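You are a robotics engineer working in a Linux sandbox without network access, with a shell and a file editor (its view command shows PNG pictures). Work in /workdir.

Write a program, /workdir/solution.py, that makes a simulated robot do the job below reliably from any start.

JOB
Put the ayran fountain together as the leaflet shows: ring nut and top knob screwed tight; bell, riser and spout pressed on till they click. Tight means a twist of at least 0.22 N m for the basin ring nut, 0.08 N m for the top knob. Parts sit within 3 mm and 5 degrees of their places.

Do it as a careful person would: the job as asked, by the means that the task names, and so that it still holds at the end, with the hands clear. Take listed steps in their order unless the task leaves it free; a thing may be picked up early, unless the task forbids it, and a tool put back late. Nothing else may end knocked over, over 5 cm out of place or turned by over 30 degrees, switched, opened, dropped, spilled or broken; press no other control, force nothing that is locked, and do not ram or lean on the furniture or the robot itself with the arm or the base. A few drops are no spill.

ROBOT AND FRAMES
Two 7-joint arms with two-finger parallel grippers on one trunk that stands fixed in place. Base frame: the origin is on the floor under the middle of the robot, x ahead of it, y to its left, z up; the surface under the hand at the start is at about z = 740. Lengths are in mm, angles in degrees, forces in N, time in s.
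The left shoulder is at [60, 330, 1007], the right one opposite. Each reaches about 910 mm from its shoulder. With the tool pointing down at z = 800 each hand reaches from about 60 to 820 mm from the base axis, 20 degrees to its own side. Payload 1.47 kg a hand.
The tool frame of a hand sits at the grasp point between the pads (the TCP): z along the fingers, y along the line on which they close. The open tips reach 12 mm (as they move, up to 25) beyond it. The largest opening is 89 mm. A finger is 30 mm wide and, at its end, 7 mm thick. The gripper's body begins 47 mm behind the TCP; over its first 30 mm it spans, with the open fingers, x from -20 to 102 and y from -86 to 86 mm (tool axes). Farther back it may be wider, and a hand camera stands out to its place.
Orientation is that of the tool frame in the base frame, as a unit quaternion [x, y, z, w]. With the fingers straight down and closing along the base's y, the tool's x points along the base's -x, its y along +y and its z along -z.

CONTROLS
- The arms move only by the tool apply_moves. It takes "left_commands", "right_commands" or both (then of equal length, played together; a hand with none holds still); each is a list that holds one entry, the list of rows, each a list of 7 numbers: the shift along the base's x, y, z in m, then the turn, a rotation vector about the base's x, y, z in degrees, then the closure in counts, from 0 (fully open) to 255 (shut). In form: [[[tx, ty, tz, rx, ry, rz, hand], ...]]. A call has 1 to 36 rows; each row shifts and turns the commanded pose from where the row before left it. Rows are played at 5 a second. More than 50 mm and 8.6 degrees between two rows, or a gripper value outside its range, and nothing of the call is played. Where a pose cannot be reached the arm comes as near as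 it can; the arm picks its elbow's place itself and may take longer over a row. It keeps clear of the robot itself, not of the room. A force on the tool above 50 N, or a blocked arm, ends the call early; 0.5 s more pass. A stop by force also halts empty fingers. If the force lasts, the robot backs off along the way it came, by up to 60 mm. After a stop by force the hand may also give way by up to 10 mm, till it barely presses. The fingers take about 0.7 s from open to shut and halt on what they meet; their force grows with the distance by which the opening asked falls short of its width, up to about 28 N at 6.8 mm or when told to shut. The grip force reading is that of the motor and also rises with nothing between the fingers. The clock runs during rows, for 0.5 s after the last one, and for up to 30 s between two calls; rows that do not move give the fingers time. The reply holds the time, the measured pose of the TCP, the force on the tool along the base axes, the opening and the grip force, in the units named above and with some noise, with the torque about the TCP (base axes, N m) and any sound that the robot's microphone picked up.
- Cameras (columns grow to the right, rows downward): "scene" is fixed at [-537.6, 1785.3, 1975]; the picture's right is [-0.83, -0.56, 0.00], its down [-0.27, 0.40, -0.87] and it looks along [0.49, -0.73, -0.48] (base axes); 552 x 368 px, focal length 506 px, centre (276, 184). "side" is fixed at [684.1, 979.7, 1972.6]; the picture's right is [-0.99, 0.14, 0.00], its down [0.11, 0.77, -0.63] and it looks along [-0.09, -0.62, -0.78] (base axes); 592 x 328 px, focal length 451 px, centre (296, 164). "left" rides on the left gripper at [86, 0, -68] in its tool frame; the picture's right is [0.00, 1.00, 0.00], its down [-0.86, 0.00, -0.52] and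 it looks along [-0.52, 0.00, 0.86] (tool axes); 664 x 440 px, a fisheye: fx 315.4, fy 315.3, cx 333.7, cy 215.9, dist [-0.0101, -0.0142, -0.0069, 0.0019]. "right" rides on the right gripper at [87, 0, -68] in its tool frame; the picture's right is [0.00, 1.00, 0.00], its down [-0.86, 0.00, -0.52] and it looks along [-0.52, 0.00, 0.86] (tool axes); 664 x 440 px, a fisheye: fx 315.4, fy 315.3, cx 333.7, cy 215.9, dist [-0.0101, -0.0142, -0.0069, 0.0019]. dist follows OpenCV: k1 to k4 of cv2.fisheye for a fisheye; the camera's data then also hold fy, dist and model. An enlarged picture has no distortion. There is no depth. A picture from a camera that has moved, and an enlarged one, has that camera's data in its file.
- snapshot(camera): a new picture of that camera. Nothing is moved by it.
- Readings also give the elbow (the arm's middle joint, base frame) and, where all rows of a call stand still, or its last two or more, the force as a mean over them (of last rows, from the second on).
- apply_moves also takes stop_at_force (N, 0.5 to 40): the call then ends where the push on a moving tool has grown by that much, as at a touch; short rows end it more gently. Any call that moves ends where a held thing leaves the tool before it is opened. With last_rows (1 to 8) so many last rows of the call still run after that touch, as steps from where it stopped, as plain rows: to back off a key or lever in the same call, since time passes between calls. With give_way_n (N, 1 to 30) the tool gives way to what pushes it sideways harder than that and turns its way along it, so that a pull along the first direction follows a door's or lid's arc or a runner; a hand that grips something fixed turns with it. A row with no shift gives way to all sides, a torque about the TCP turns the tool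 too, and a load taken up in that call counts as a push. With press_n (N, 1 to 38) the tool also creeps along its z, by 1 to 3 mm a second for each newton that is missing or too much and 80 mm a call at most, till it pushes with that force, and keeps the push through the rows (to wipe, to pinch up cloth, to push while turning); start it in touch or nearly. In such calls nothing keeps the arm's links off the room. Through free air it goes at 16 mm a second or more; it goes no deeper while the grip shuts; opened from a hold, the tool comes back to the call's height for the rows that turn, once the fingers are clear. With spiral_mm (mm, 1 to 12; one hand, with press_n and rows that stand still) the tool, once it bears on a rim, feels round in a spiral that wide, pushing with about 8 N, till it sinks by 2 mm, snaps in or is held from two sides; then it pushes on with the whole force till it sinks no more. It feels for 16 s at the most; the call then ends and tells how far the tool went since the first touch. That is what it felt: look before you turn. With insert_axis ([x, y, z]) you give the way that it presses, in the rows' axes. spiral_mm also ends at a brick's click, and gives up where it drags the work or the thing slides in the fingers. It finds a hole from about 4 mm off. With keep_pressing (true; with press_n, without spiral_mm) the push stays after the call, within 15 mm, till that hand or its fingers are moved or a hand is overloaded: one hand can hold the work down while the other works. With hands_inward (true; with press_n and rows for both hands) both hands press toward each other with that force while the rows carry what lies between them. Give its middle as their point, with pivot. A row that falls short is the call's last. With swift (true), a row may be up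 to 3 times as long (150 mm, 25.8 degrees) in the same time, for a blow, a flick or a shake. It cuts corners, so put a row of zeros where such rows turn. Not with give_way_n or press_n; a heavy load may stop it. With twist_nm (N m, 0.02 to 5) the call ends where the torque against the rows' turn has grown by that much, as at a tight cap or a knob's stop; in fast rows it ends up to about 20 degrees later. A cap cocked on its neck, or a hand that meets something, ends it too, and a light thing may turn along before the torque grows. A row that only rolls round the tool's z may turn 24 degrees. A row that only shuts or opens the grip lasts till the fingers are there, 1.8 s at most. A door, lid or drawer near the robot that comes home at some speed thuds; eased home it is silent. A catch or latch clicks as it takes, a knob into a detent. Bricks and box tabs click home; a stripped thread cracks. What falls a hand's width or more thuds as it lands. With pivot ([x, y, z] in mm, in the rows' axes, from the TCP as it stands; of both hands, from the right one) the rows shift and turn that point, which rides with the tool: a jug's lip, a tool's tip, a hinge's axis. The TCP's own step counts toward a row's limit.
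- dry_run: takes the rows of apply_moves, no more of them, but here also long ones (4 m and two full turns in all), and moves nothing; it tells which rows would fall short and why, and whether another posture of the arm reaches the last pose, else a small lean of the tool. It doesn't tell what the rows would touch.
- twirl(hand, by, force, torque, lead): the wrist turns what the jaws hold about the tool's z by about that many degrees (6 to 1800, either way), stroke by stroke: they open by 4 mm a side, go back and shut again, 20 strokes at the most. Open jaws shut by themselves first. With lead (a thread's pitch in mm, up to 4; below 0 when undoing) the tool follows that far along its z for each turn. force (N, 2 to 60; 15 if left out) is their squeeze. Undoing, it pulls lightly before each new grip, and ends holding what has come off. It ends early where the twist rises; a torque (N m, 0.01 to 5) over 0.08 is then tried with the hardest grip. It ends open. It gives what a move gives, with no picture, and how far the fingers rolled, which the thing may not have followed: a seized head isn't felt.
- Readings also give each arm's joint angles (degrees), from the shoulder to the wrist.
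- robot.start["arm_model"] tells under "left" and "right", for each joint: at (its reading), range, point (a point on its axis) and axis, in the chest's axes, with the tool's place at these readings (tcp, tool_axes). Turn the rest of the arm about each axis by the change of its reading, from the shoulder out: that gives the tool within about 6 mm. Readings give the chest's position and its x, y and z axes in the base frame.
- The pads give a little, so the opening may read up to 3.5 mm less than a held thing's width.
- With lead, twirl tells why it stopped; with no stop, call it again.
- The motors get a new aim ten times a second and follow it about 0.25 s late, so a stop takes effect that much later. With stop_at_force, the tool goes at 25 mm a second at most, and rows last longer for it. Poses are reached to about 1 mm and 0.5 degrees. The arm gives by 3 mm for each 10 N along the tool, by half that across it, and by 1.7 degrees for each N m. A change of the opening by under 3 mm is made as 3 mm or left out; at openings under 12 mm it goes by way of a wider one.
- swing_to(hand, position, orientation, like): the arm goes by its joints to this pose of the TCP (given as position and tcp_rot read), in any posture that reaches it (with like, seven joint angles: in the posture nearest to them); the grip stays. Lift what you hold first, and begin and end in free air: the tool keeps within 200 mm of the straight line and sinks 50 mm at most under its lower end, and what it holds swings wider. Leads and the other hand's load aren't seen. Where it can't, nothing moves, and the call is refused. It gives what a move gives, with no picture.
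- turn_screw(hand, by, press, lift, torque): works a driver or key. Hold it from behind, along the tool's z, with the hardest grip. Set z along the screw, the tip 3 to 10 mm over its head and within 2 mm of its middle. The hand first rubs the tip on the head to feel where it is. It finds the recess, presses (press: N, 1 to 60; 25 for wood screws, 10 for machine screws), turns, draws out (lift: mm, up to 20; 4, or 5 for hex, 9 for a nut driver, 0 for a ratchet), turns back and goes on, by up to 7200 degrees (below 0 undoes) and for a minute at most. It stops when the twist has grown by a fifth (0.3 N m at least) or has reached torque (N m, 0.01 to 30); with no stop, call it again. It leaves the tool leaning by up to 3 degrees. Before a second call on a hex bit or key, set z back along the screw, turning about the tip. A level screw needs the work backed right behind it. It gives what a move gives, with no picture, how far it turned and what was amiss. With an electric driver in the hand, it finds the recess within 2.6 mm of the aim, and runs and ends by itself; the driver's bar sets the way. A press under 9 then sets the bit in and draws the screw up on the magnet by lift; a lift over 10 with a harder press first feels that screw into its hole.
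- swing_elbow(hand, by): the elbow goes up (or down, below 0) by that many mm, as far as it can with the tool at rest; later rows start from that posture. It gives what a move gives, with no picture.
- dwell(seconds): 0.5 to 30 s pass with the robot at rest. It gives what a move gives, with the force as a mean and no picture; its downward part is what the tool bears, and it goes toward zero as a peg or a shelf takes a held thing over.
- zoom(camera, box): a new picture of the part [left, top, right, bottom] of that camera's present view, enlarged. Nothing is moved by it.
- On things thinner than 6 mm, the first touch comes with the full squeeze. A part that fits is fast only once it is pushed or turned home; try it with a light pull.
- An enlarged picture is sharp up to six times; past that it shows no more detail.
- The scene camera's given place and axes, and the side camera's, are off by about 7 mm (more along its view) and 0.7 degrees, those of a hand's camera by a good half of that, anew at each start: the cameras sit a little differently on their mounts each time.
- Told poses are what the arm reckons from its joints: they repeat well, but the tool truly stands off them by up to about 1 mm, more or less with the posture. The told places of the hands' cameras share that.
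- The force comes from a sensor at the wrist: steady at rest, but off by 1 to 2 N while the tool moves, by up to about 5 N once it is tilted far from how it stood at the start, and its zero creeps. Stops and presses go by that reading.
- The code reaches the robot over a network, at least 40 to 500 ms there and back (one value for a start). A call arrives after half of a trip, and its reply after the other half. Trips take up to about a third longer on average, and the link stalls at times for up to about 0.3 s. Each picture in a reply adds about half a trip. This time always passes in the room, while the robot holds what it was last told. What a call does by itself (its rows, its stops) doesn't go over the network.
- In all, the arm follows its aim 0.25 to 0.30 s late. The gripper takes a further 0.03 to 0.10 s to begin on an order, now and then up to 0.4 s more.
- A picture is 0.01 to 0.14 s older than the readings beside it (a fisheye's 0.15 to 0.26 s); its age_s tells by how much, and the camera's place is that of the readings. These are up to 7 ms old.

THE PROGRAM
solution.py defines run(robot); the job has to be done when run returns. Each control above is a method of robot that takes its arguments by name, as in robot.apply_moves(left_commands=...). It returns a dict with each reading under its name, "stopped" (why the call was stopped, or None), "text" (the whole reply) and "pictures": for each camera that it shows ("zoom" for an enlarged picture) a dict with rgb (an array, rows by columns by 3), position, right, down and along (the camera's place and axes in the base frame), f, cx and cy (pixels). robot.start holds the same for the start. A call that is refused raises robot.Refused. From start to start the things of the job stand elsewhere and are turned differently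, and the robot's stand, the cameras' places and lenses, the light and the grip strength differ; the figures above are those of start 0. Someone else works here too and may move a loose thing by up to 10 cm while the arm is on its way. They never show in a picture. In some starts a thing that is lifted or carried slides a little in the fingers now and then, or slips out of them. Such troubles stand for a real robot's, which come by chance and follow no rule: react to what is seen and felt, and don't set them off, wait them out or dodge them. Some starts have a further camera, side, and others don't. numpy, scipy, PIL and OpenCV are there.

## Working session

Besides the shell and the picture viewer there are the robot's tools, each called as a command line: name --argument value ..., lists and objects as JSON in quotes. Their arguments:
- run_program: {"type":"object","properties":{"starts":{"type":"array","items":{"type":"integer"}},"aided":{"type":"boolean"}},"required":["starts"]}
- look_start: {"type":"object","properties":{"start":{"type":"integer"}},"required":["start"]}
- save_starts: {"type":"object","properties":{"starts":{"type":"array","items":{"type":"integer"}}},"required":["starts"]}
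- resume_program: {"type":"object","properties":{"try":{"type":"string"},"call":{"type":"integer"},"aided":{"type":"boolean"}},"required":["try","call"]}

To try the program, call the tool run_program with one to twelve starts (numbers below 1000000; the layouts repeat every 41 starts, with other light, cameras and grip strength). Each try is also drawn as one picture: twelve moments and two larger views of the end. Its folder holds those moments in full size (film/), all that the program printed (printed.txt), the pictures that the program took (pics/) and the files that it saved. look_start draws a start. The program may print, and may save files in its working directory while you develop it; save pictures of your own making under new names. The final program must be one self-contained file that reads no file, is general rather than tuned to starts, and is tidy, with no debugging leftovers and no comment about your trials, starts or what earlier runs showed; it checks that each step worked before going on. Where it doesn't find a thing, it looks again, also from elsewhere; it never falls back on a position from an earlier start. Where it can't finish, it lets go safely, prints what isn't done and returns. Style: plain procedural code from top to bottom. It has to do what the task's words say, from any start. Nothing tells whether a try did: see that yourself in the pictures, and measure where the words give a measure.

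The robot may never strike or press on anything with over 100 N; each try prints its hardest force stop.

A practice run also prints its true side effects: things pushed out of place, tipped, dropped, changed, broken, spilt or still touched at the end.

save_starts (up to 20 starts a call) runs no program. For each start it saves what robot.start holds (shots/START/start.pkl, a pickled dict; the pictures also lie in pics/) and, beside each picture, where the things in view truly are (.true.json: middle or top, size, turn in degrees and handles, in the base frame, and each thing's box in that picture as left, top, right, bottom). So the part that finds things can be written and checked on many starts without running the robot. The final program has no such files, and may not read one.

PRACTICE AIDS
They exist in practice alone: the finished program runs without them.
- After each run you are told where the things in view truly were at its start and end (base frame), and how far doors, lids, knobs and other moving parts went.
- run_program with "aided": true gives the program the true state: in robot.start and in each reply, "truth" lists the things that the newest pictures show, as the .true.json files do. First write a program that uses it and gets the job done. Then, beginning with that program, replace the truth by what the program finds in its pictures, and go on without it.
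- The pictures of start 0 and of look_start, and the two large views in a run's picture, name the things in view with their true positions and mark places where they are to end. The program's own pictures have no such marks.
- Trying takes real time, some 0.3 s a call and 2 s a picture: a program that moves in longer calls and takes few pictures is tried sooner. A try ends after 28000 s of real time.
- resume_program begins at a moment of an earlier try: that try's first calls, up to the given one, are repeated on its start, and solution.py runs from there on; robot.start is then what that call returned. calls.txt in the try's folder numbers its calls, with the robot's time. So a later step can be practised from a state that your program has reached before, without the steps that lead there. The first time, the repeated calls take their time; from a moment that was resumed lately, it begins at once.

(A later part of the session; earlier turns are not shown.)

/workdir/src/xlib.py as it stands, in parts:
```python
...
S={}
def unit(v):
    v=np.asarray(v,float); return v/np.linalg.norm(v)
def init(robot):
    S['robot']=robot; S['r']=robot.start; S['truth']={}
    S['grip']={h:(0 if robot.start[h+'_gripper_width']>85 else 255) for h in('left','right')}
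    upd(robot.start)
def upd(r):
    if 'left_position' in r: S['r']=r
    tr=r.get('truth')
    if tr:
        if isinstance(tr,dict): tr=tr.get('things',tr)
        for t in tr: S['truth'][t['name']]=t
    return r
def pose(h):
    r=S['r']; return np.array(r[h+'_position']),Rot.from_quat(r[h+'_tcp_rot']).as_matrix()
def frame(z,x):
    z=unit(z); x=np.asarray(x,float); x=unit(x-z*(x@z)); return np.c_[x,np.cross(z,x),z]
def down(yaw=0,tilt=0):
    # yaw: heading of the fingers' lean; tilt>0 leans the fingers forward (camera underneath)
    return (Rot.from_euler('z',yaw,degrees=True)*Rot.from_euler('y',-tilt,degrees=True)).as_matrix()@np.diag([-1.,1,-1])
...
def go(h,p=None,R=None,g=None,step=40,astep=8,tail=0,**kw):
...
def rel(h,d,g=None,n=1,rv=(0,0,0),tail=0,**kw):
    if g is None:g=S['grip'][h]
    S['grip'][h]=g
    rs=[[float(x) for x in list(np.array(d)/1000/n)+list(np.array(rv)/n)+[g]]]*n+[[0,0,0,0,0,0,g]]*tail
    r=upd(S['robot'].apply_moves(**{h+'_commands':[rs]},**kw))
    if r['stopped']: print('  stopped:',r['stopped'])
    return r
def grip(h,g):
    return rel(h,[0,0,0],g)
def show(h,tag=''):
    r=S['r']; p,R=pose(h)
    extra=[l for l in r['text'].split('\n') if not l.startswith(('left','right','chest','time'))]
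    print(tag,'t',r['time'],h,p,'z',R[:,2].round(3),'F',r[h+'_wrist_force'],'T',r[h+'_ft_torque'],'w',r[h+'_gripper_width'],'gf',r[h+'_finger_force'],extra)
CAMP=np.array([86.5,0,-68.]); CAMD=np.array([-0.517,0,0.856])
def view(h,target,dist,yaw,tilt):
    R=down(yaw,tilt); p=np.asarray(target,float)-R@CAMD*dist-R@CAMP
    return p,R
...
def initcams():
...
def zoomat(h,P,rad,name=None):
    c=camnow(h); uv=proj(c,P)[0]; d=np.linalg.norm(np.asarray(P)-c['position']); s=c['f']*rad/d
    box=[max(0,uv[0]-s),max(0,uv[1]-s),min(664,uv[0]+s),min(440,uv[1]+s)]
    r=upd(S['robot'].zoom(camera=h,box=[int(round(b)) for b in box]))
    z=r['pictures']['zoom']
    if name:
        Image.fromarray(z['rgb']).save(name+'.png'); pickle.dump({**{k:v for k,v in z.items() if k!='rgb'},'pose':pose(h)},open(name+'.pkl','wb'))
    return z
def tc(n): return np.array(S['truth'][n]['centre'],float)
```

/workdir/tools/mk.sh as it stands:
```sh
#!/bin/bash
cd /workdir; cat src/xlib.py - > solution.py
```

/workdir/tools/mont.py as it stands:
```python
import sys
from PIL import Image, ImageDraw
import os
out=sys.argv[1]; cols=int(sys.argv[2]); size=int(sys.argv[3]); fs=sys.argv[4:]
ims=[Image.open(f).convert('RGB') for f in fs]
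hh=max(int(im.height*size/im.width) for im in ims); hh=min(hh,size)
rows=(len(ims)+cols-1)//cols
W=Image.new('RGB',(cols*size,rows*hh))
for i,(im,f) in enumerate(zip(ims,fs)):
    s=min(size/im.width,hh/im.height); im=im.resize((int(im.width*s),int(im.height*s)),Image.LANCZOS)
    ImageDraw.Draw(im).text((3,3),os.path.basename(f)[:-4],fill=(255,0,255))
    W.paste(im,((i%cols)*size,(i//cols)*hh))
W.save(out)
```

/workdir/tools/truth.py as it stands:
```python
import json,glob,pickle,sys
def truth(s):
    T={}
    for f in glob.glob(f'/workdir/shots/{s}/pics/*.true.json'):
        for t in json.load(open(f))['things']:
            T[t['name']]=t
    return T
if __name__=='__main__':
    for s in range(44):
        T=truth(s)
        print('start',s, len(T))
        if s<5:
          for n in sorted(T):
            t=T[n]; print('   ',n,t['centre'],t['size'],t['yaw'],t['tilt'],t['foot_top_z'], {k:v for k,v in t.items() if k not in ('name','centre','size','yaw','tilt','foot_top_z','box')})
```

View /tmp/m1.png

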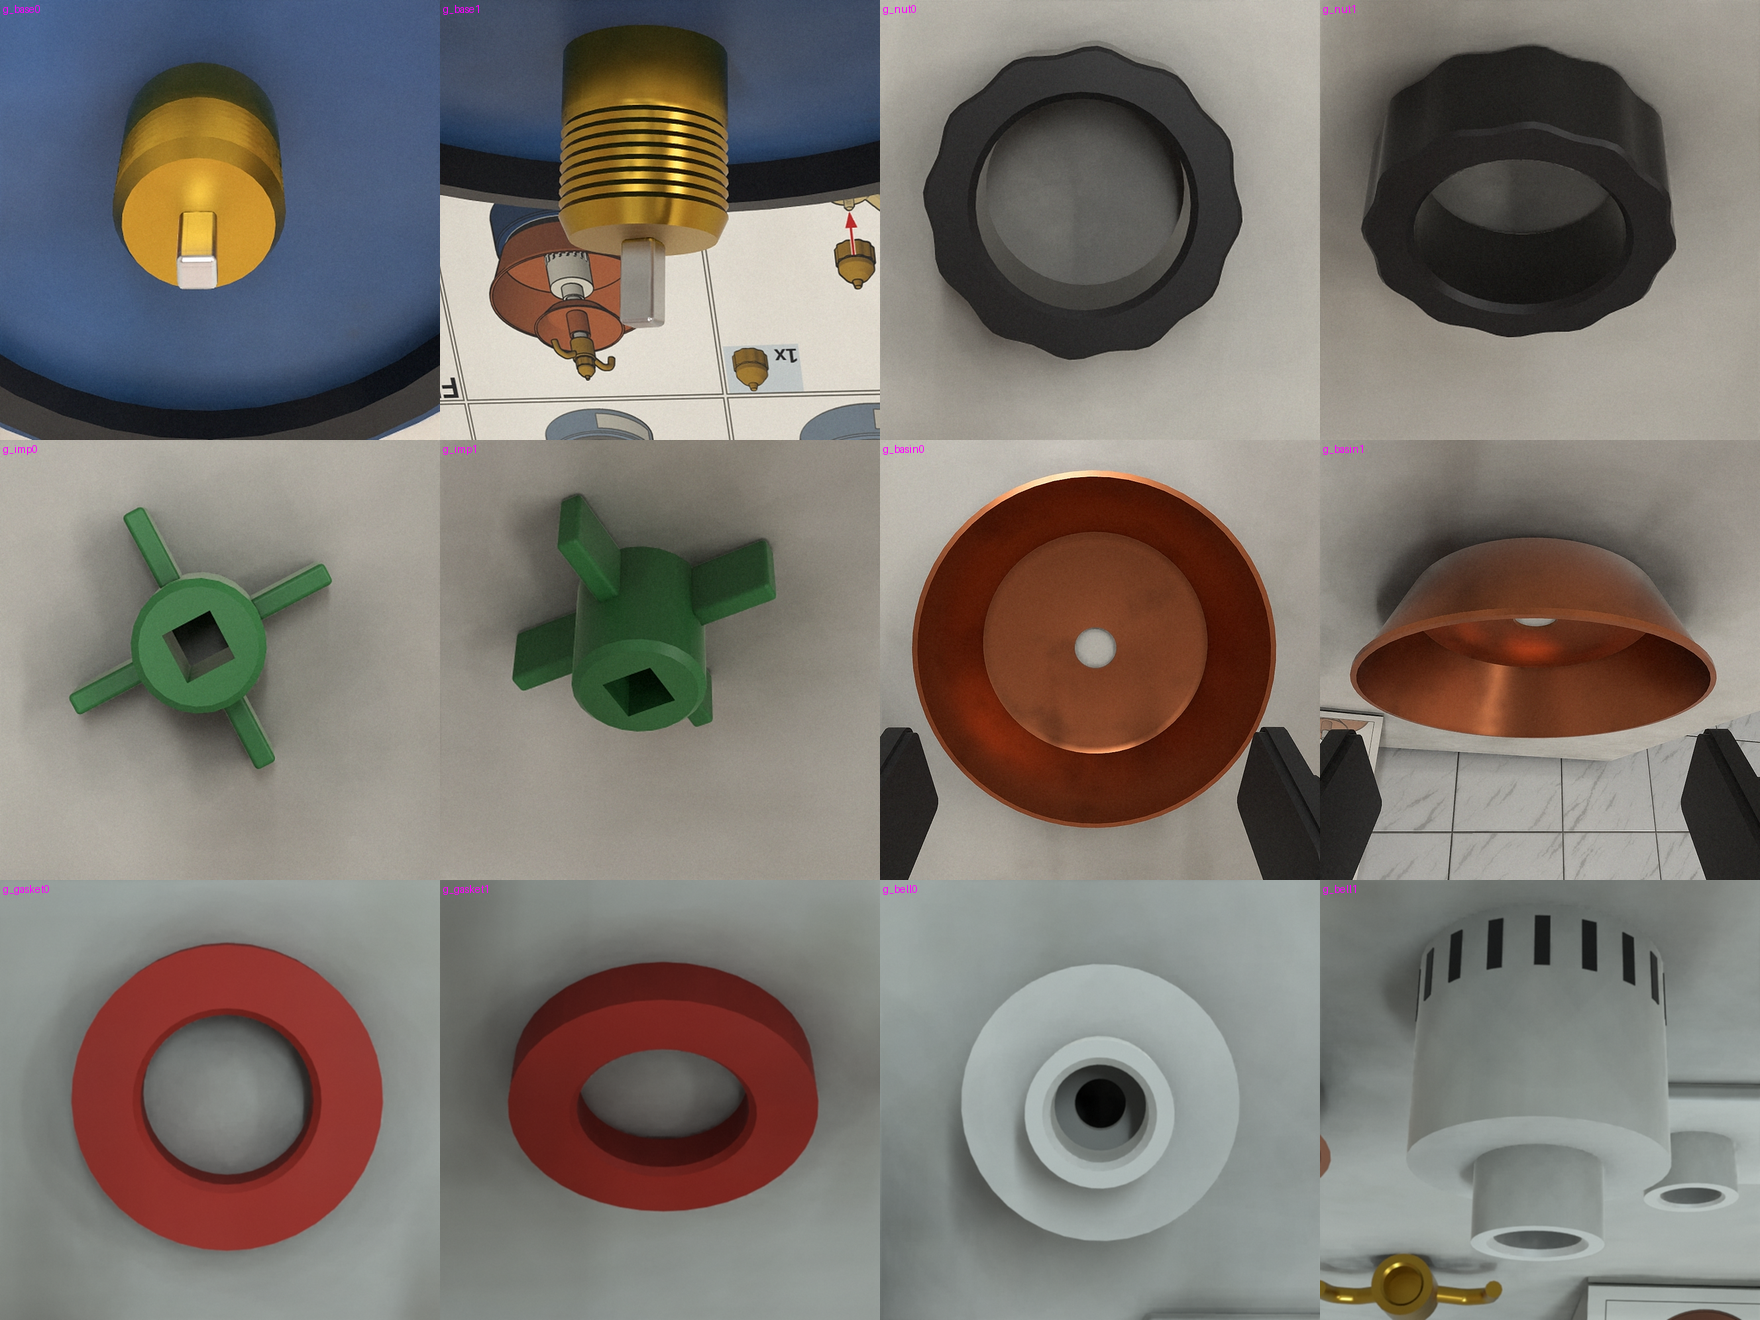

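View /tmp/m2.png

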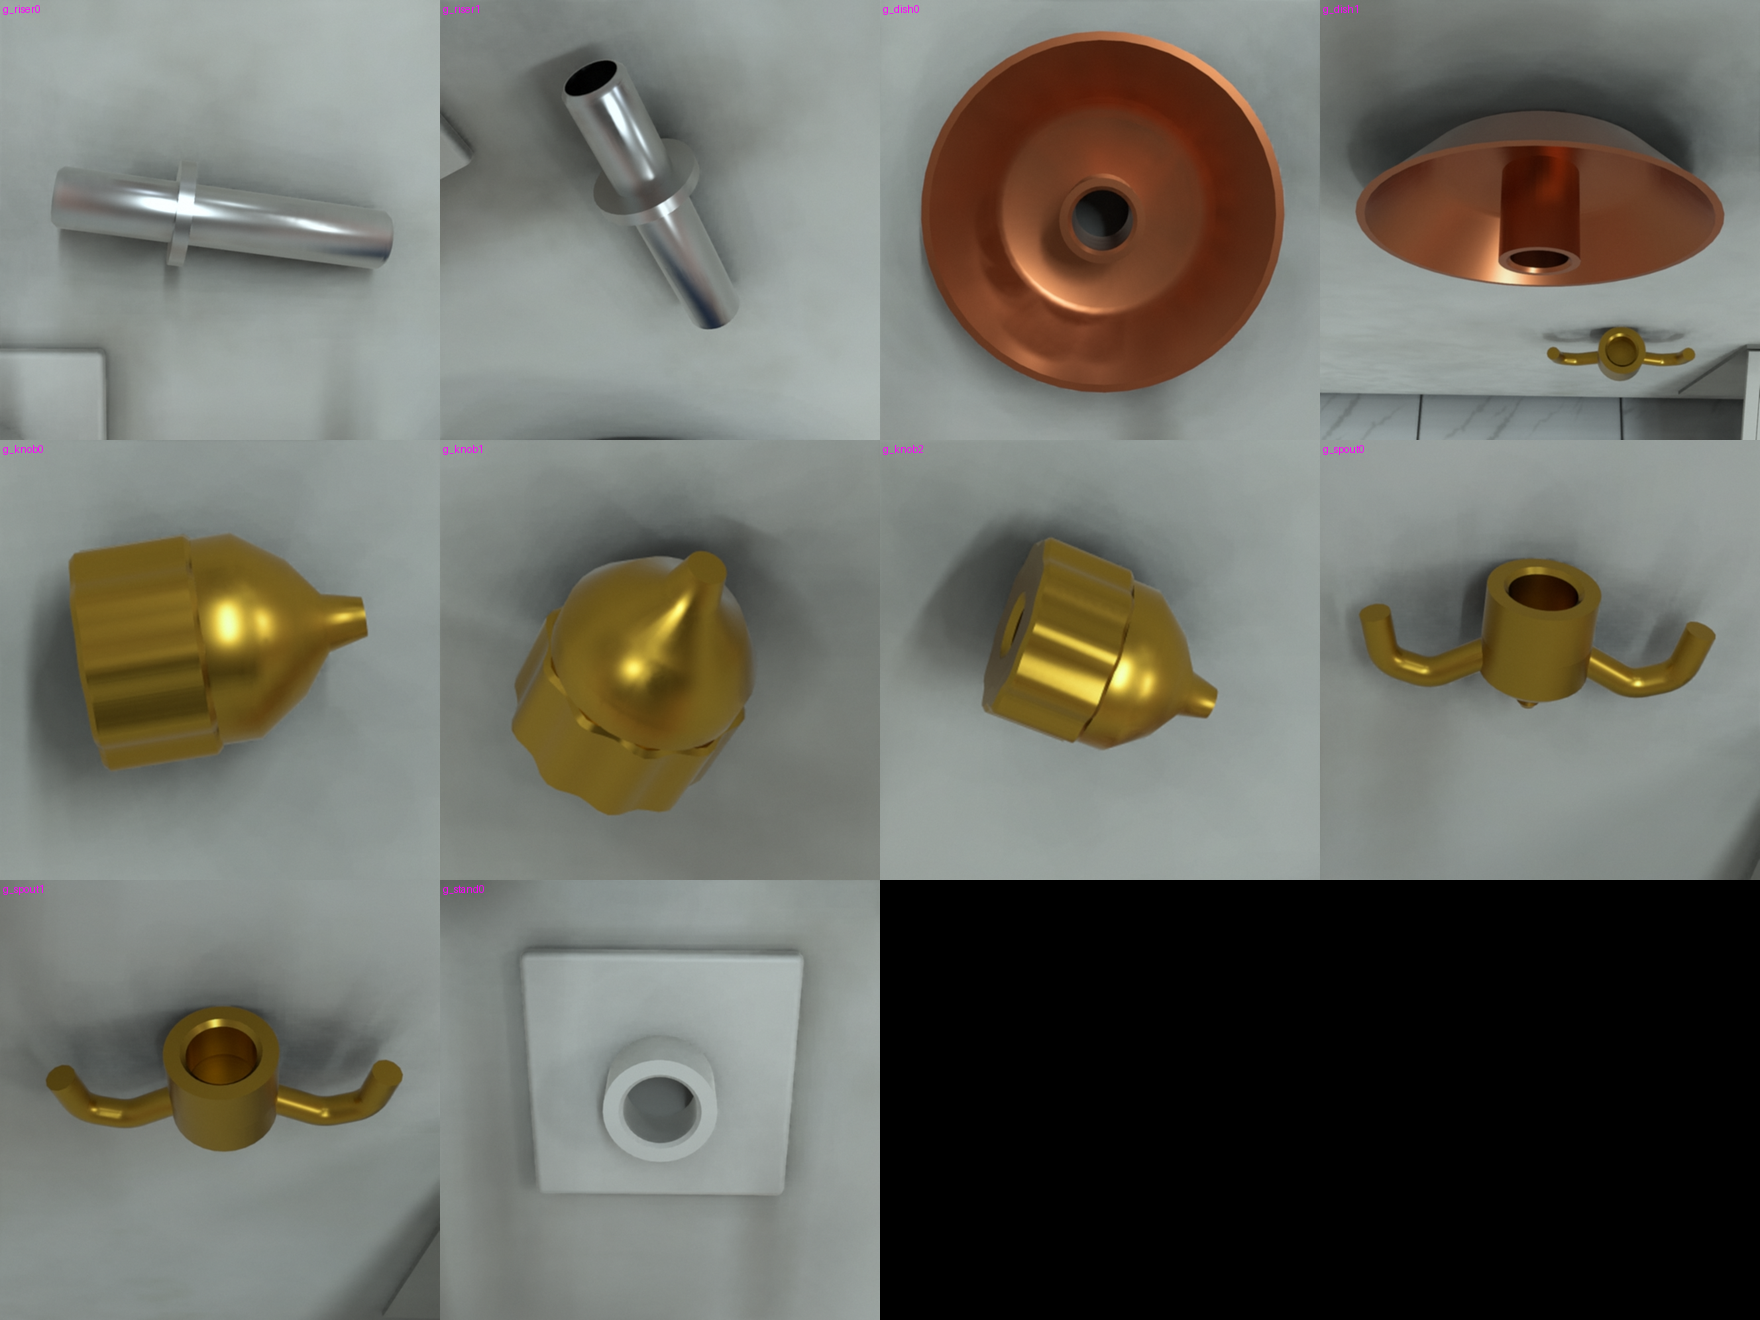

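```bash
cd /workdir; tools/mk.sh <<'E'
def run(robot):
    init(robot); initcams()
    h='left'
    go(h,[430,200,800],down())
    for g in (0,60,120,170,210,255):
        go(h,[430,200,775],down(),g=g,tail=5)
        r=rel(h,[0,0,-30],n=30,stop_at_force=3)
        r=upd(robot.dwell(seconds=0.5))
        print(g,r['left_gripper_width'],r['left_position'],r['left_wrist_force'])
    go(h,[430,200,900],g=0)
    b=tc('fountain base')
    go(h,[b[0],b[1],900],down(-20)); go(h,[b[0],b[1],818],down(-20),tail=2); show(h,'pre')
    grip(h,255); show(h,'grip')
    zoomat(h,pose(h)[0],45,'hold_base')
    for i in range(4):
        rel(h,[0,0,4],n=2,tail=3); show(h,'lift')
    rel(h,[-60,40,0],n=12,tail=3); show(h,'moved')
    rel(h,[-60,40,0],n=12,tail=3); show(h,'moved')
    rel(h,[0,0,-16],n=8,tail=3); show(h,'down')
    grip(h,0); rel(h,[0,0,100],n=4)
E
python3 - <<'E'
import pickle
for s in (0,5,17,30,40):
    d=pickle.load(open(f'/workdir/shots/{s}/start.pkl','rb')); m=d['arm_model']
    print(m['left']['point'][0],m['right']['point'][0],{k:(d['pictures'][k]['f'],d['pictures'][k]['cx'],d['pictures'][k]['cy']) for k in d['pictures']})
E
```

```text
[60.0, 330.0, 0.0] [60.0, -330.0, 0.0] {'scene': (505.5, 276.0, 184.0), 'right': (315.4, 333.7, 215.9), 'left': (315.4, 333.7, 215.9), 'side': (450.6, 296.0, 164.0)}
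[60.0, 330.0, 0.0] [60.0, -330.0, 0.0] {'scene': (505.5, 276.0, 184.0), 'right': (315.4, 333.7, 215.9), 'left': (315.4, 333.7, 215.9), 'side': (450.6, 296.0, 164.0)}
[60.0, 330.0, 0.0] [60.0, -330.0, 0.0] {'scene': (505.5, 276.0, 184.0), 'right': (315.4, 333.7, 215.9), 'left': (315.4, 333.7, 215.9), 'side': (450.6, 296.0, 164.0)}
[60.0, 330.0, 0.0] [60.0, -330.0, 0.0] {'scene': (233.8, 276.0, 184.0), 'right': (315.4, 333.7, 215.9), 'left': (315.4, 333.7, 215.9), 'side': (450.6, 296.0, 164.0)}
[60.0, 330.0, 0.0] [60.0, -330.0, 0.0] {'scene': (263.8, 276.0, 184.0), 'right': (315.4, 333.7, 215.9), 'left': (315.4, 333.7, 215.9), 'side': (450.6, 296.0, 164.0)}
```

run_program --starts '[0]' --aided true

```text
start 0: the program ran to its end; ended at 75 s after 33 calls; force stops 0; side effects: none; picture: runs/007_start0/film.png
truly, at the start (base frame, mm): fountain base middle [687.0, 117.0, 788.0], turned 91.0 degrees; basin gasket middle [430.0, -79.0, 744.0], turned -171.0 degrees; copper basin middle [588.0, 370.0, 770.0], turned -16.0 degrees; pump impeller middle [331.0, 254.0, 749.0], turned -152.0 degrees; foam dish middle [613.0, -281.0, 756.0], turned 1.0 degrees; basin ring nut middle [446.0, 58.0, 748.0], turned 100.0 degrees; pump bell middle [564.0, -170.0, 770.0], turned -60.0 degrees; riser tube middle [579.0, -55.0, 753.0], turned 21.0 degrees; twin spout middle [830.0, -232.0, 754.0], turned 92.0 degrees; top knob middle [538.0, -386.0, 751.0], turned 99.0 degrees; tube stand middle [655.0, -125.0, 751.0], turned -90.0 degrees
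truly, at the end (base frame, mm): fountain base middle [569.0, 192.0, 788.0], turned 81.0 degrees; basin gasket middle [430.0, -79.0, 744.0], turned -171.0 degrees; copper basin middle [587.0, 375.0, 770.0], turned -17.0 degrees; pump impeller middle [331.0, 254.0, 749.0], turned -152.0 degrees; foam dish middle [613.0, -281.0, 756.0], turned 1.0 degrees; basin ring nut middle [446.0, 58.0, 748.0], turned 100.0 degrees; pump bell middle [564.0, -170.0, 770.0], turned -60.0 degrees; riser tube middle [579.0, -55.0, 753.0], turned 21.0 degrees; twin spout middle [830.0, -232.0, 754.0], turned 92.0 degrees; top knob middle [538.0, -386.0, 751.0], turned 99.0 degrees; tube stand middle [655.0, -125.0, 751.0], turned -90.0 degrees; leaflet middle [954.0, 60.0, 873.0], turned -93.0 degrees
  stopped: stopped in row 27 (left hand): the force on the tool changed by as much as was asked; the commanded pose now lies on the row's line, as far along as the tool got
0 88.8 [430.7, 199.3, 752.3] [0.2, 0.4, 0.0]
  stopped: stopped in row 17 (left hand): the force on the tool changed by as much as was asked; the commanded pose now lies on the row's line, as far along as the tool got
60 67.6 [429.3, 199.8, 759.4] [0.0, 0.1, -0.1]
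  stopped: stopped in row 14 (left hand): the force on the tool changed by as much as was asked; the commanded pose now lies on the row's line, as far along as the tool got
120 46.4 [430.3, 200.4, 763.4] [0.1, 0.0, -0.2]
  stopped: stopped in row 12 (left hand): the force on the tool changed by as much as was asked; the commanded pose now lies on the row's line, as far along as the tool got
170 29.6 [430.1, 200.1, 765.0] [0.3, 0.4, 0.0]
  stopped: stopped in row 12 (left hand): the force on the tool changed by as much as was asked; the commanded pose now lies on the row's line, as far along as the tool got
210 15.1 [430.0, 199.6, 765.2] [-0.3, 0.2, 0.1]
  stopped: stopped in row 13 (left hand): the force on the tool changed by as much as was asked; the commanded pose now lies on the row's line, as far along as the tool got
255 0.0 [429.9, 200.6, 764.3] [-0.1, 0.3, -0.1]
pre t 51.2 left [686.3 117.4 816.9] z [ 0.  0. -1.] F [-0.2, 0.0, 0.1] T [-0.01, -0.03, 0.01] w 88.8 gf 0.1 []
grip t 52.8 left [686.3 117.1 816.3] z [ 0.  0. -1.] F [0.1, 0.4, 0.1] T [-0.38, 0.16, -0.17] w 27.9 gf 27.6 []
lift t 55.4 left [686.3 117.1 816.3] z [ 0.  0. -1.] F [2.9, -0.9, -5.9] T [-0.27, 0.01, -0.17] w 27.9 gf 27.8 []
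lift t 57.2 left [686.3 117.1 816.3] z [-0.002  0.    -1.   ] F [6.7, -2.3, -11.6] T [-0.31, -0.01, -0.07] w 27.9 gf 27.6 []
lift t 59.1 left [685.5 117.6 816.4] z [-0.006  0.003 -1.   ] F [7.6, -2.9, -16.8] T [-0.15, -0.08, 0.09] w 27.9 gf 28.0 []
lift t 60.9 left [683.7 118.5 816.6] z [-0.013  0.004 -1.   ] F [5.6, -2.1, -20.4] T [-0.21, -0.02, -0.04] w 27.9 gf 27.9 []
moved t 64.7 left [624.1 153.8 821.7] z [-0.008 -0.001 -1.   ] F [6.0, -6.1, -17.9] T [-0.04, -0.06, 0.07] w 27.5 gf 27.9 []
moved t 68.6 left [564.8 194.2 822.9] z [-0.008 -0.001 -1.   ] F [6.2, -6.2, -19.0] T [0.0, -0.17, -0.07] w 27.3 gf 27.8 []
down t 71.6 left [564.7 194.2 822.9] z [-0.004 -0.001 -1.   ] F [-9.4, -0.8, 11.9] T [-0.06, 0.21, 0.01] w 27.5 gf 27.4 []
```

```bash
cd /workdir; cat > tools/lay.py <<'E'
import sys; sys.path.insert(0,'tools')
from truth import truth
import numpy as np, cv2
SH={'L':np.array([60,330]),'R':np.array([60,-330])}
col={'fountain base':(160,60,20),'basin gasket':(0,0,220),'copper basin':(30,90,190),'pump impeller':(0,150,0),'foam dish':(30,120,220),'basin ring nut':(0,0,0),'pump bell':(150,150,150),'riser tube':(200,0,200),'twin spout':(0,170,200),'top knob':(0,120,120),'tube stand':(90,90,90)}
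k=0.22
W=np.full((6*190,7*270,3),255,np.uint8)
for s in range(41):
    T=truth(s); ox,oy=(s%7)*270,(s//7)*190
    if 'tube stand' not in T: T.update({n:t for n,t in truth(s+41).items() if n=='tube stand'})
    px=lambda p:(int(ox+135-p[1]*k),int(oy+230-p[0]*k))
    cv2.rectangle(W,(ox,oy),(ox+269,oy+189),(200,200,200)); cv2.putText(W,str(s),(ox+3,oy+15),0,.5,(0,0,0))
    sub=W[oy:oy+190,ox:ox+270]
    for h in SH: cv2.circle(sub,(px(SH[h])[0]-ox,px(SH[h])[1]-oy),int(700*k),(180,220,180))
    far=[]
    for n,t in T.items():
        c=np.array(t['centre'][:2])
        if n in('riser tube','twin spout','top knob'): cv2.circle(W,px(c),int(t['size'][2 if n=='riser tube' else 0]/2*k),col[n],1 if n!='top knob' else -1)
        else: cv2.circle(W,px(c),int(t['size'][0]/2*k),col[n],-1)
        d={h:np.linalg.norm(c-SH[h]) for h in SH}
        if n=='fountain base': far.append(f"BASE L{d['L']:.0f} R{d['R']:.0f}")
        elif n!='tube stand' and min(d.values())>700: far.append(f"{n.split()[-1]} {min(d.values()):.0f}")
    print(s,', '.join(far))
cv2.imwrite('/tmp/lay.png',W)
E
python3 tools/lay.py
```

```text
0 BASE L662 R770, spout 776
1 BASE L609 R752, basin 704, knob 784
2 BASE L697 R738
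3 BASE L615 R665, nut 753
4 BASE L649 R691
5 BASE L559 R496, bell 787, tube 743, knob 706
6 BASE L714 R830, knob 773
7 BASE L662 R754, bell 727
8 BASE L462 R436, dish 705, nut 733, bell 748
9 BASE L651 R675, knob 781
10 BASE L659 R753, dish 735
11 BASE L498 R582, dish 780
12 BASE L649 R725, bell 789
13 BASE L664 R613, spout 737
14 BASE L630 R788
15 BASE L602 R694, knob 745
16 BASE L708 R781, spout 747
17 BASE L579 R671
18 BASE L635 R764, tube 702
19 BASE L603 R756
20 BASE L666 R836, knob 820
21 BASE L665 R760, dish 716
22 BASE L576 R666, gasket 705, tube 718
23 BASE L694 R750
24 BASE L363 R664
25 BASE L522 R688, gasket 743
26 BASE L509 R535, dish 748
27 BASE L557 R593, tube 788
28 BASE L718 R682
29 BASE L673 R754, dish 700, tube 838
30 BASE L798 R684, bell 706
31 BASE L715 R692
32 BASE L640 R664, gasket 758
33 BASE L619 R684, impeller 755, spout 772
34 BASE L551 R651, dish 776, nut 746
35 BASE L739 R714, tube 812
36 BASE L385 R676
37 BASE L537 R654, gasket 825, tube 715
38 BASE L696 R741
39 BASE L612 R660, bell 756
40 BASE L753 R754
```

View /tmp/lay.png

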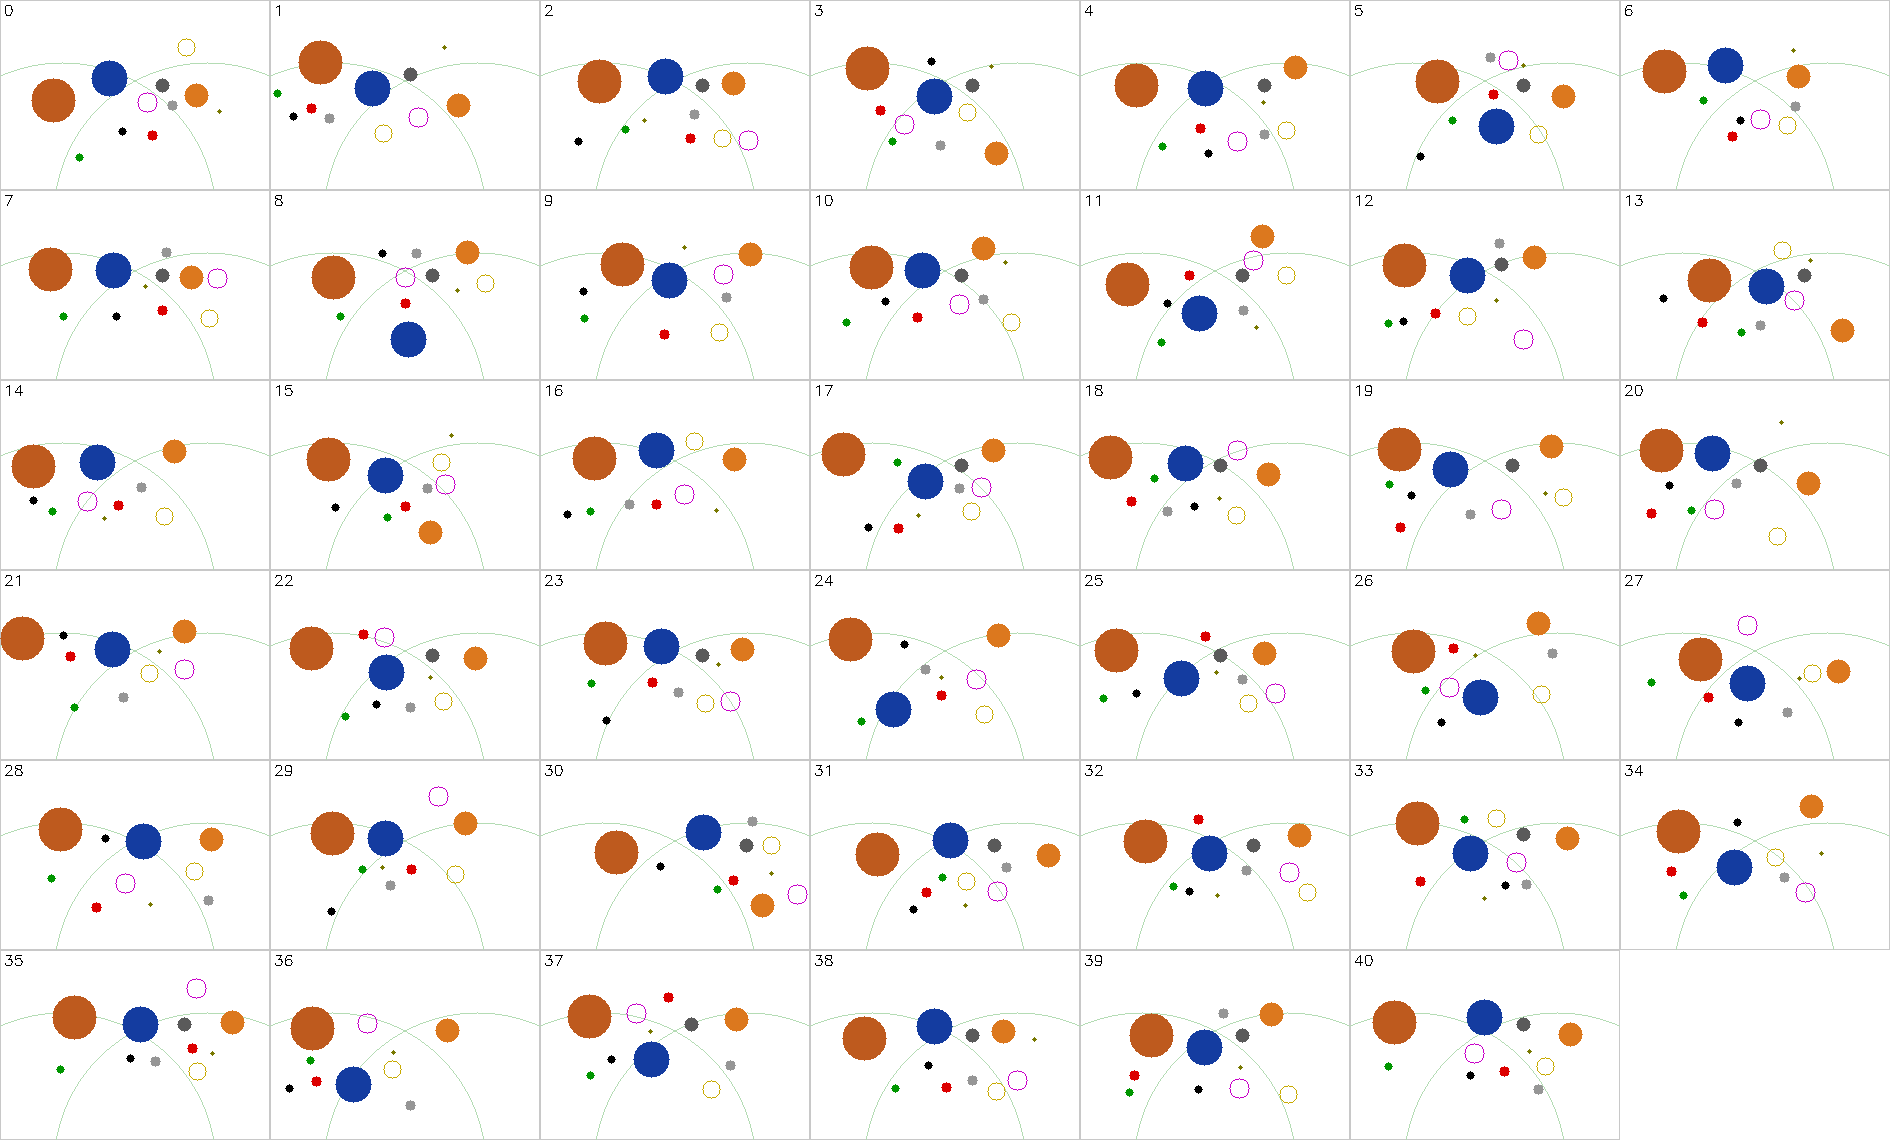

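```bash
cd /workdir; tools/mk.sh <<'E'
def run(robot):
    init(robot); initcams()
    log=open('log.txt','w')
    def visit(h,n,tgt,rad,dist,views,zs=900):
        for i,(yaw,tilt) in enumerate(views):
            p,R=view(h,tgt,dist,yaw,tilt)
            p0,_=pose(h); go(h,[p0[0],p0[1],max(p0[2],zs)]); go(h,[p[0],p[1],max(p[2],zs)],R); go(h,p,R,tail=1)
            print(n,i,(pose(h)[0]-p).round(1),S['r'][h+'_joint angles'],file=log)
            zoomat(h,tgt,rad,f'h_{n}{i}')
    go('right',[300,-450,1100],down(40))
    h='left'
    V=[(0,0),(60,-10),(120,0),(180,-25),(240,0),(180,20)]
    visit(h,'gasket',tc('basin gasket'),35,190,V)
    visit(h,'nut',tc('basin ring nut'),30,190,V[::-1][1:5])
    visit(h,'imp',tc('pump impeller'),28,190,V[1:5])
    visit(h,'base',tc('fountain base')+[0,0,10],105,280,[(180,-10),(90,10),(0,30)])
    visit(h,'post',tc('fountain base')+[0,0,28],35,190,[(0,0),(90,-20),(180,-20),(90,40)])
    visit(h,'basin',tc('copper basin'),125,300,[(90,0),(0,-10),(10,35)])
    go(h,[350,450,1100],down(0))
    h='right'
    V=[(40,0),(-40,-20),(-120,0),(-160,-25)]
    visit(h,'rnut',tc('basin ring nut'),30,190,V)
    visit(h,'bell',tc('pump bell'),42,200,V[::-1]+[(40,40)])
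    visit(h,'spout',tc('twin spout'),54,190,V)
    visit(h,'knob',tc('top knob'),20,180,V[::-1])
    visit(h,'riser',tc('riser tube'),55,190,V)
    visit(h,'dish',tc('foam dish'),62,210,[(-120,-25),(-60,0),(30,0),(30,40)])
    visit(h,'stand',tc('tube stand'),52,200,[(30,0),(-60,-10)])
E
python3 - <<'E'
import sys; sys.path.insert(0,'/workdir/tools')
from truth import truth
for s in (17,):
    for n,t in truth(s).items(): print(n,t['centre'],t['yaw'])
E
```

```text
fountain base [586.0, 87.0, 788.0] 4.0
basin gasket [370.0, 210.0, 744.0] 40.0
copper basin [705.0, 463.0, 770.0] 84.0
pump impeller [672.0, 218.0, 749.0] 66.0
foam dish [726.0, -220.0, 756.0] -28.0
basin ring nut [376.0, 350.0, 748.0] 160.0
pump bell [553.0, -66.0, 770.0] -89.0
riser tube [559.0, -167.0, 753.0] -62.0
twin spout [447.0, -119.0, 754.0] -63.0
top knob [428.0, 121.0, 751.0] -144.0
tube stand [655.0, -75.0, 751.0] -90.0
```

```bash
cd /workdir; cat >> src/xlib.py <<'E'
SH={'left':np.array([60,330,1007.]),'right':np.array([60,-330,1007.])}
UP=np.array([0,0,1.])
def posture(h,p,z):
    fl=p-247*z; a5=unit(unit(fl-SH[h])*[1,1,0])
    for _ in range(4):
        u=unit(a5-z*(a5@z)); d=fl-76*u-SH[h]; L=np.linalg.norm(d); d=d/L
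        g=np.arccos(np.clip((L*L+351.2**2-297.7**2)/(2*L*351.2),-1,1))+np.radians(12.7)
        a5=d*np.cos(g)-unit(UP-d*d[2])*np.sin(g)
    return L,u,np.degrees(np.arccos(a5@z))
def rollof(h,p,R):
    u=posture(h,p,R[:,2])[1]
    return np.degrees(np.arctan2(-np.cross(u,R[:,0])@R[:,2],u@R[:,0]))
def withroll(h,p,z,roll):
    u=posture(h,p,z)[1]; a=np.radians(roll)
    return frame(z,u*np.cos(a)-np.cross(z,u)*np.sin(a))
def travel(h,p,R,g=None,step=35,astep=7,tail=1,**kw):
    p=np.asarray(p,float); p0,R0=pose(h)
    if g is None:g=S['grip'][h]
    S['grip'][h]=g
    j7=S['r'][h+'_joint angles'][6]*(1 if h=='left' else -1)
    r0=rollof(h,p0,R0); r0+=360*round((j7-r0)/360); r1=rollof(h,p,R)
    n=int(max(1,np.linalg.norm(p-p0)/step,(abs(r1-r0)+np.degrees(np.arccos(min(1,R0[:,2]@R[:,2]))))/astep))+1
    while True:
        ps=[(p0+(p-p0)*t,withroll(h,p0+(p-p0)*t,unit(R0[:,2]*(1-t)+R[:,2]*t),r0+(r1-r0)*t)) for t in np.linspace(0,1,n+1)]
        rs=[[*map(float,(b[0]-a[0])/1000),*map(float,Rot.from_matrix(b[1]@a[1].T).as_rotvec(degrees=True)),g] for a,b in zip(ps,ps[1:])]
        if max(np.linalg.norm(x[3:6]) for x in rs)<8.4: break
        n+=3
    rs+=[[0,0,0,0,0,0,g]]*tail
    for i in range(0,len(rs),36):
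        r=upd(S['robot'].apply_moves(**{h+'_commands':[rs[i:i+36]]},**kw))
        if r['stopped']: print('  stopped:',r['stopped']); break
    return r
def look(h,target,dist,roll,tilt):
    # roll: camera side relative to outward; tilt>0: flatter view
    d=np.asarray(target,float)-SH[h]; yaw=np.degrees(np.arctan2(d[1],d[0]))+roll+180
    return view(h,target,dist,yaw,tilt)
E
tools/mk.sh <<'E'
def run(robot):
    init(robot); initcams()
    log=open('log.txt','w')
    def visit(h,n,tgt,rad,dist,views,zs=900):
        for i,(roll,tilt) in enumerate(views):
            p,R=look(h,tgt,dist,roll,tilt)
            p0,R0=pose(h)
            if p0[2]<zs: go(h,[p0[0],p0[1],zs])
            travel(h,[p[0],p[1],max(p[2],zs)],R)
            if p[2]<zs: go(h,p,R,tail=1)
            L,u,b=posture(h,p,R[:,2])
            print(n,i,(pose(h)[0]-p).round(1),S['r'][h+'_joint angles'],'model',round(L),round(b),round(rollof(h,p,R)),file=log)
            zoomat(h,tgt,rad,f'h_{n}{i}')
    travel('right',[300,-450,1100],down(180))
    h='left'
    V=[(120,0),(60,-25),(0,0),(-60,20),(-120,0)]
    visit(h,'gasket',tc('basin gasket'),35,190,V+[(0,-28)])
    visit(h,'nut',tc('basin ring nut'),30,190,V[::-1][1:5])
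    visit(h,'imp',tc('pump impeller'),28,190,V[:4])
    visit(h,'base',tc('fountain base')+[0,0,10],105,280,[(-60,-10),(60,10),(130,30)])
    visit(h,'post',tc('fountain base')+[0,0,28],35,190,[(130,40),(60,-20),(0,-28),(-90,30)])
    visit(h,'basin',tc('copper basin'),125,300,[(-130,35),(-90,0),(0,-25)])
    visit(h,'knob',tc('top knob'),20,180,V[::-1]+[(0,-28)])
    travel(h,[350,450,1100],down(180))
    h='right'
    V=[(120,0),(60,-25),(0,0),(-60,20),(-120,0)]
    visit(h,'spout',tc('twin spout'),54,190,V+[(0,-28)])
    visit(h,'bell',tc('pump bell'),42,200,V[::-1]+[(120,40)])
    visit(h,'riser',tc('riser tube'),55,190,V)
    visit(h,'dish',tc('foam dish'),62,210,[(-130,40),(-100,0),(0,-28),(120,10)])
    visit(h,'stand',tc('tube stand'),52,200,[(100,0),(0,-25)])
    # the right hand seen by the left
    travel('right',[450,-130,1000],down(180))
    for k,(yaw,g) in enumerate([(180,0),(270,0),(270,170),(270,255)]):
        travel('right',[450,-130,1000],down(yaw),g=g,tail=4)
        R=frame([0,-np.sin(np.radians(59)),-np.cos(np.radians(59))],[0,0,-1])
        if k==0:
            R=frame([0,-np.cos(np.radians(31)),np.sin(np.radians(31))*-1],[0,0,-1]); 
        R=frame([0,-np.cos(np.radians(31)),-np.sin(np.radians(31))],[0,0,-1])
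        tgt=np.array([450,-130,1080.]); p=tgt-R@CAMD*400-R@CAMP
        if k==0: travel('left',p,R); print(pose('left')[0]-p,S['r']['left_joint angles'],file=log)
        z=zoomat('left',tgt,150,f'h_hand{k}'); pickle.dump((pose('right'),S['r']['right_gripper_width']),open(f'hand{k}.pkl','wb'))
E
```

```text
(no output)
```

run_program --starts '[17]' --aided true

```text
start 17: the program ran to its end; ended at 491 s after 226 calls; force stops 0; side effects: none; picture: runs/008_start17/film.png
truly, at the start (base frame, mm): fountain base middle [586.0, 87.0, 788.0], turned 4.0 degrees; basin gasket middle [370.0, 210.0, 744.0], turned 40.0 degrees; copper basin middle [705.0, 463.0, 770.0], turned 84.0 degrees; pump impeller middle [672.0, 218.0, 749.0], turned 66.0 degrees; foam dish middle [726.0, -220.0, 756.0], turned -28.0 degrees; basin ring nut middle [376.0, 350.0, 748.0], turned 160.0 degrees; pump bell middle [553.0, -66.0, 770.0], turned -89.0 degrees; riser tube middle [559.0, -167.0, 753.0], turned -62.0 degrees; twin spout middle [447.0, -119.0, 754.0], turned -63.0 degrees; top knob middle [428.0, 121.0, 751.0], turned -144.0 degrees; tube stand middle [655.0, -75.0, 751.0], turned -90.0 degrees
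truly, at the end (base frame, mm): fountain base middle [586.0, 87.0, 788.0], turned 4.0 degrees; basin gasket middle [370.0, 210.0, 744.0], turned 40.0 degrees; copper basin middle [705.0, 463.0, 770.0], turned 84.0 degrees; pump impeller middle [672.0, 218.0, 749.0], turned 66.0 degrees; foam dish middle [726.0, -220.0, 756.0], turned -28.0 degrees; basin ring nut middle [376.0, 350.0, 748.0], turned 160.0 degrees; pump bell middle [553.0, -66.0, 770.0], turned -89.0 degrees; riser tube middle [559.0, -167.0, 753.0], turned -62.0 degrees; twin spout middle [447.0, -119.0, 754.0], turned -63.0 degrees; top knob middle [428.0, 121.0, 751.0], turned -144.0 degrees; tube stand middle [655.0, -75.0, 751.0], turned -90.0 degrees
```

```bash
cd /workdir/runs/008_start17; cut -c1-130 log.txt | awk 'NR%2==1'; python3 ../../tools/mont.py /tmp/m1.png 4 400 h_hand?.png
```

```text
gasket 0 [-0.5  0.   0.5] [21.4, -15.1, -2.1, 156.2, -1.0, 38.8, 119.0] model 263 39 118
gasket 2 [-0.3  0.6 -0. ] [45.2, -12.6, -25.0, 152.8, -8.1, 38.9, 6.0] model 279 39 0
gasket 4 [-0.1  1.5  0.3] [60.5, -19.0, -39.7, 155.5, -18.5, 40.9, -104.6] model 263 39 -118
nut 0 [-0.5  0.  -0.3] [65.8, -1.8, -54.9, 141.5, -19.2, 55.7, -32.4] model 334 55 -34
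nut 2 [-0.3 -0.7  0.3] [25.1, -22.4, -12.3, 164.0, -46.3, 41.9, 113.1] model 219 39 110
imp 0 [0.  0.6 0.8] [25.6, 37.1, -20.9, 88.0, 14.5, 57.6, 110.4] model 547 56 119
imp 2 [ 0.4 -0.2  0.4] [11.1, 39.0, -0.9, 82.1, 0.5, 59.0, -0.4] model 564 59 0
base 0 [-0.4  0.7  1.1] [8.7, 20.5, 18.3, 91.4, 2.4, 63.9, -60.1] model 538 64 -65
base 2 [-0.5  0.2 -0.5] [11.4, 4.5, -8.4, 125.1, 40.5, 48.1, 81.3] model 410 48 81
post 1 [-0.2 -1.   0.3] [37.4, 17.3, -5.3, 107.9, -22.7, 49.5, 81.8] model 479 50 83
post 3 [-0.3 -0.4  0.1] [35.0, 32.1, 7.9, 87.8, -34.2, 73.6, -59.4] model 547 72 -61
basin 1 [0.  0.1 0.8] [-6.2, 42.1, 1.0, 57.9, -0.8, 80.0, -83.9] model 619 80 -84
knob 0 [0.6 0.1 0.3] [22.9, 2.7, 7.5, 137.4, -0.8, 40.2, -118.9] model 352 40 -119
knob 2 [-0.6  0.3 -0.7] [25.5, 4.2, 4.1, 135.8, -0.5, 40.1, 0.3] model 362 40 0
knob 4 [-0.3 -0.6 -0.1] [15.2, 2.7, 13.7, 137.6, -1.0, 40.0, 119.8] model 352 40 119
spout 0 [-0.3  0.1  0.2] [44.1, 3.6, -14.1, 134.1, 1.0, 42.3, -119.5] model 370 42 119
spout 2 [ 0.4 -0.  -0.4] [36.2, 6.9, -7.8, 129.9, 1.5, 43.6, -1.4] model 387 43 0
spout 4 [-0.2 -0.4  0.2] [43.4, 3.7, -16.2, 134.0, 1.5, 42.4, 117.5] model 370 42 -119
bell 0 [ 0.  -0.2 -0.3] [54.3, 24.0, -31.1, 105.4, 14.7, 54.6, 108.6] model 488 53 -118
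bell 2 [ 0.1 -0.5  0.2] [36.9, 25.9, -10.4, 98.7, 5.7, 56.0, -3.7] model 513 56 0
bell 4 [-0.4 -0.4 -0.2] [26.4, 20.8, 3.7, 105.9, -1.9, 53.2, -117.0] model 488 53 118
riser 0 [-0.5  0.2 -0.1] [20.9, 17.8, -1.6, 114.9, 0.2, 47.5, -118.8] model 452 47 119
riser 2 [-0.4 -0.1 -0.8] [30.0, 21.3, -13.0, 110.5, 6.4, 49.1, -4.3] model 469 49 0
riser 4 [ 0.2 -0.6  0.2] [46.7, 20.5, -31.9, 114.9, 14.2, 48.2, 108.8] model 452 47 -119
dish 1 [ 0.2 -0.   0.9] [25.5, 50.8, -31.5, 63.9, 25.3, 71.7, 86.5] model 605 68 -98
dish 3 [-0.2 -0.6 -0.4] [13.8, 39.1, 1.9, 80.3, -12.2, 57.2, -107.8] model 570 57 108
stand 1 [-1.3 -0.5 -0.1] [31.7, 23.7, -8.2, 116.3, 9.4, 15.3, -6.7] model 447 15 0
```

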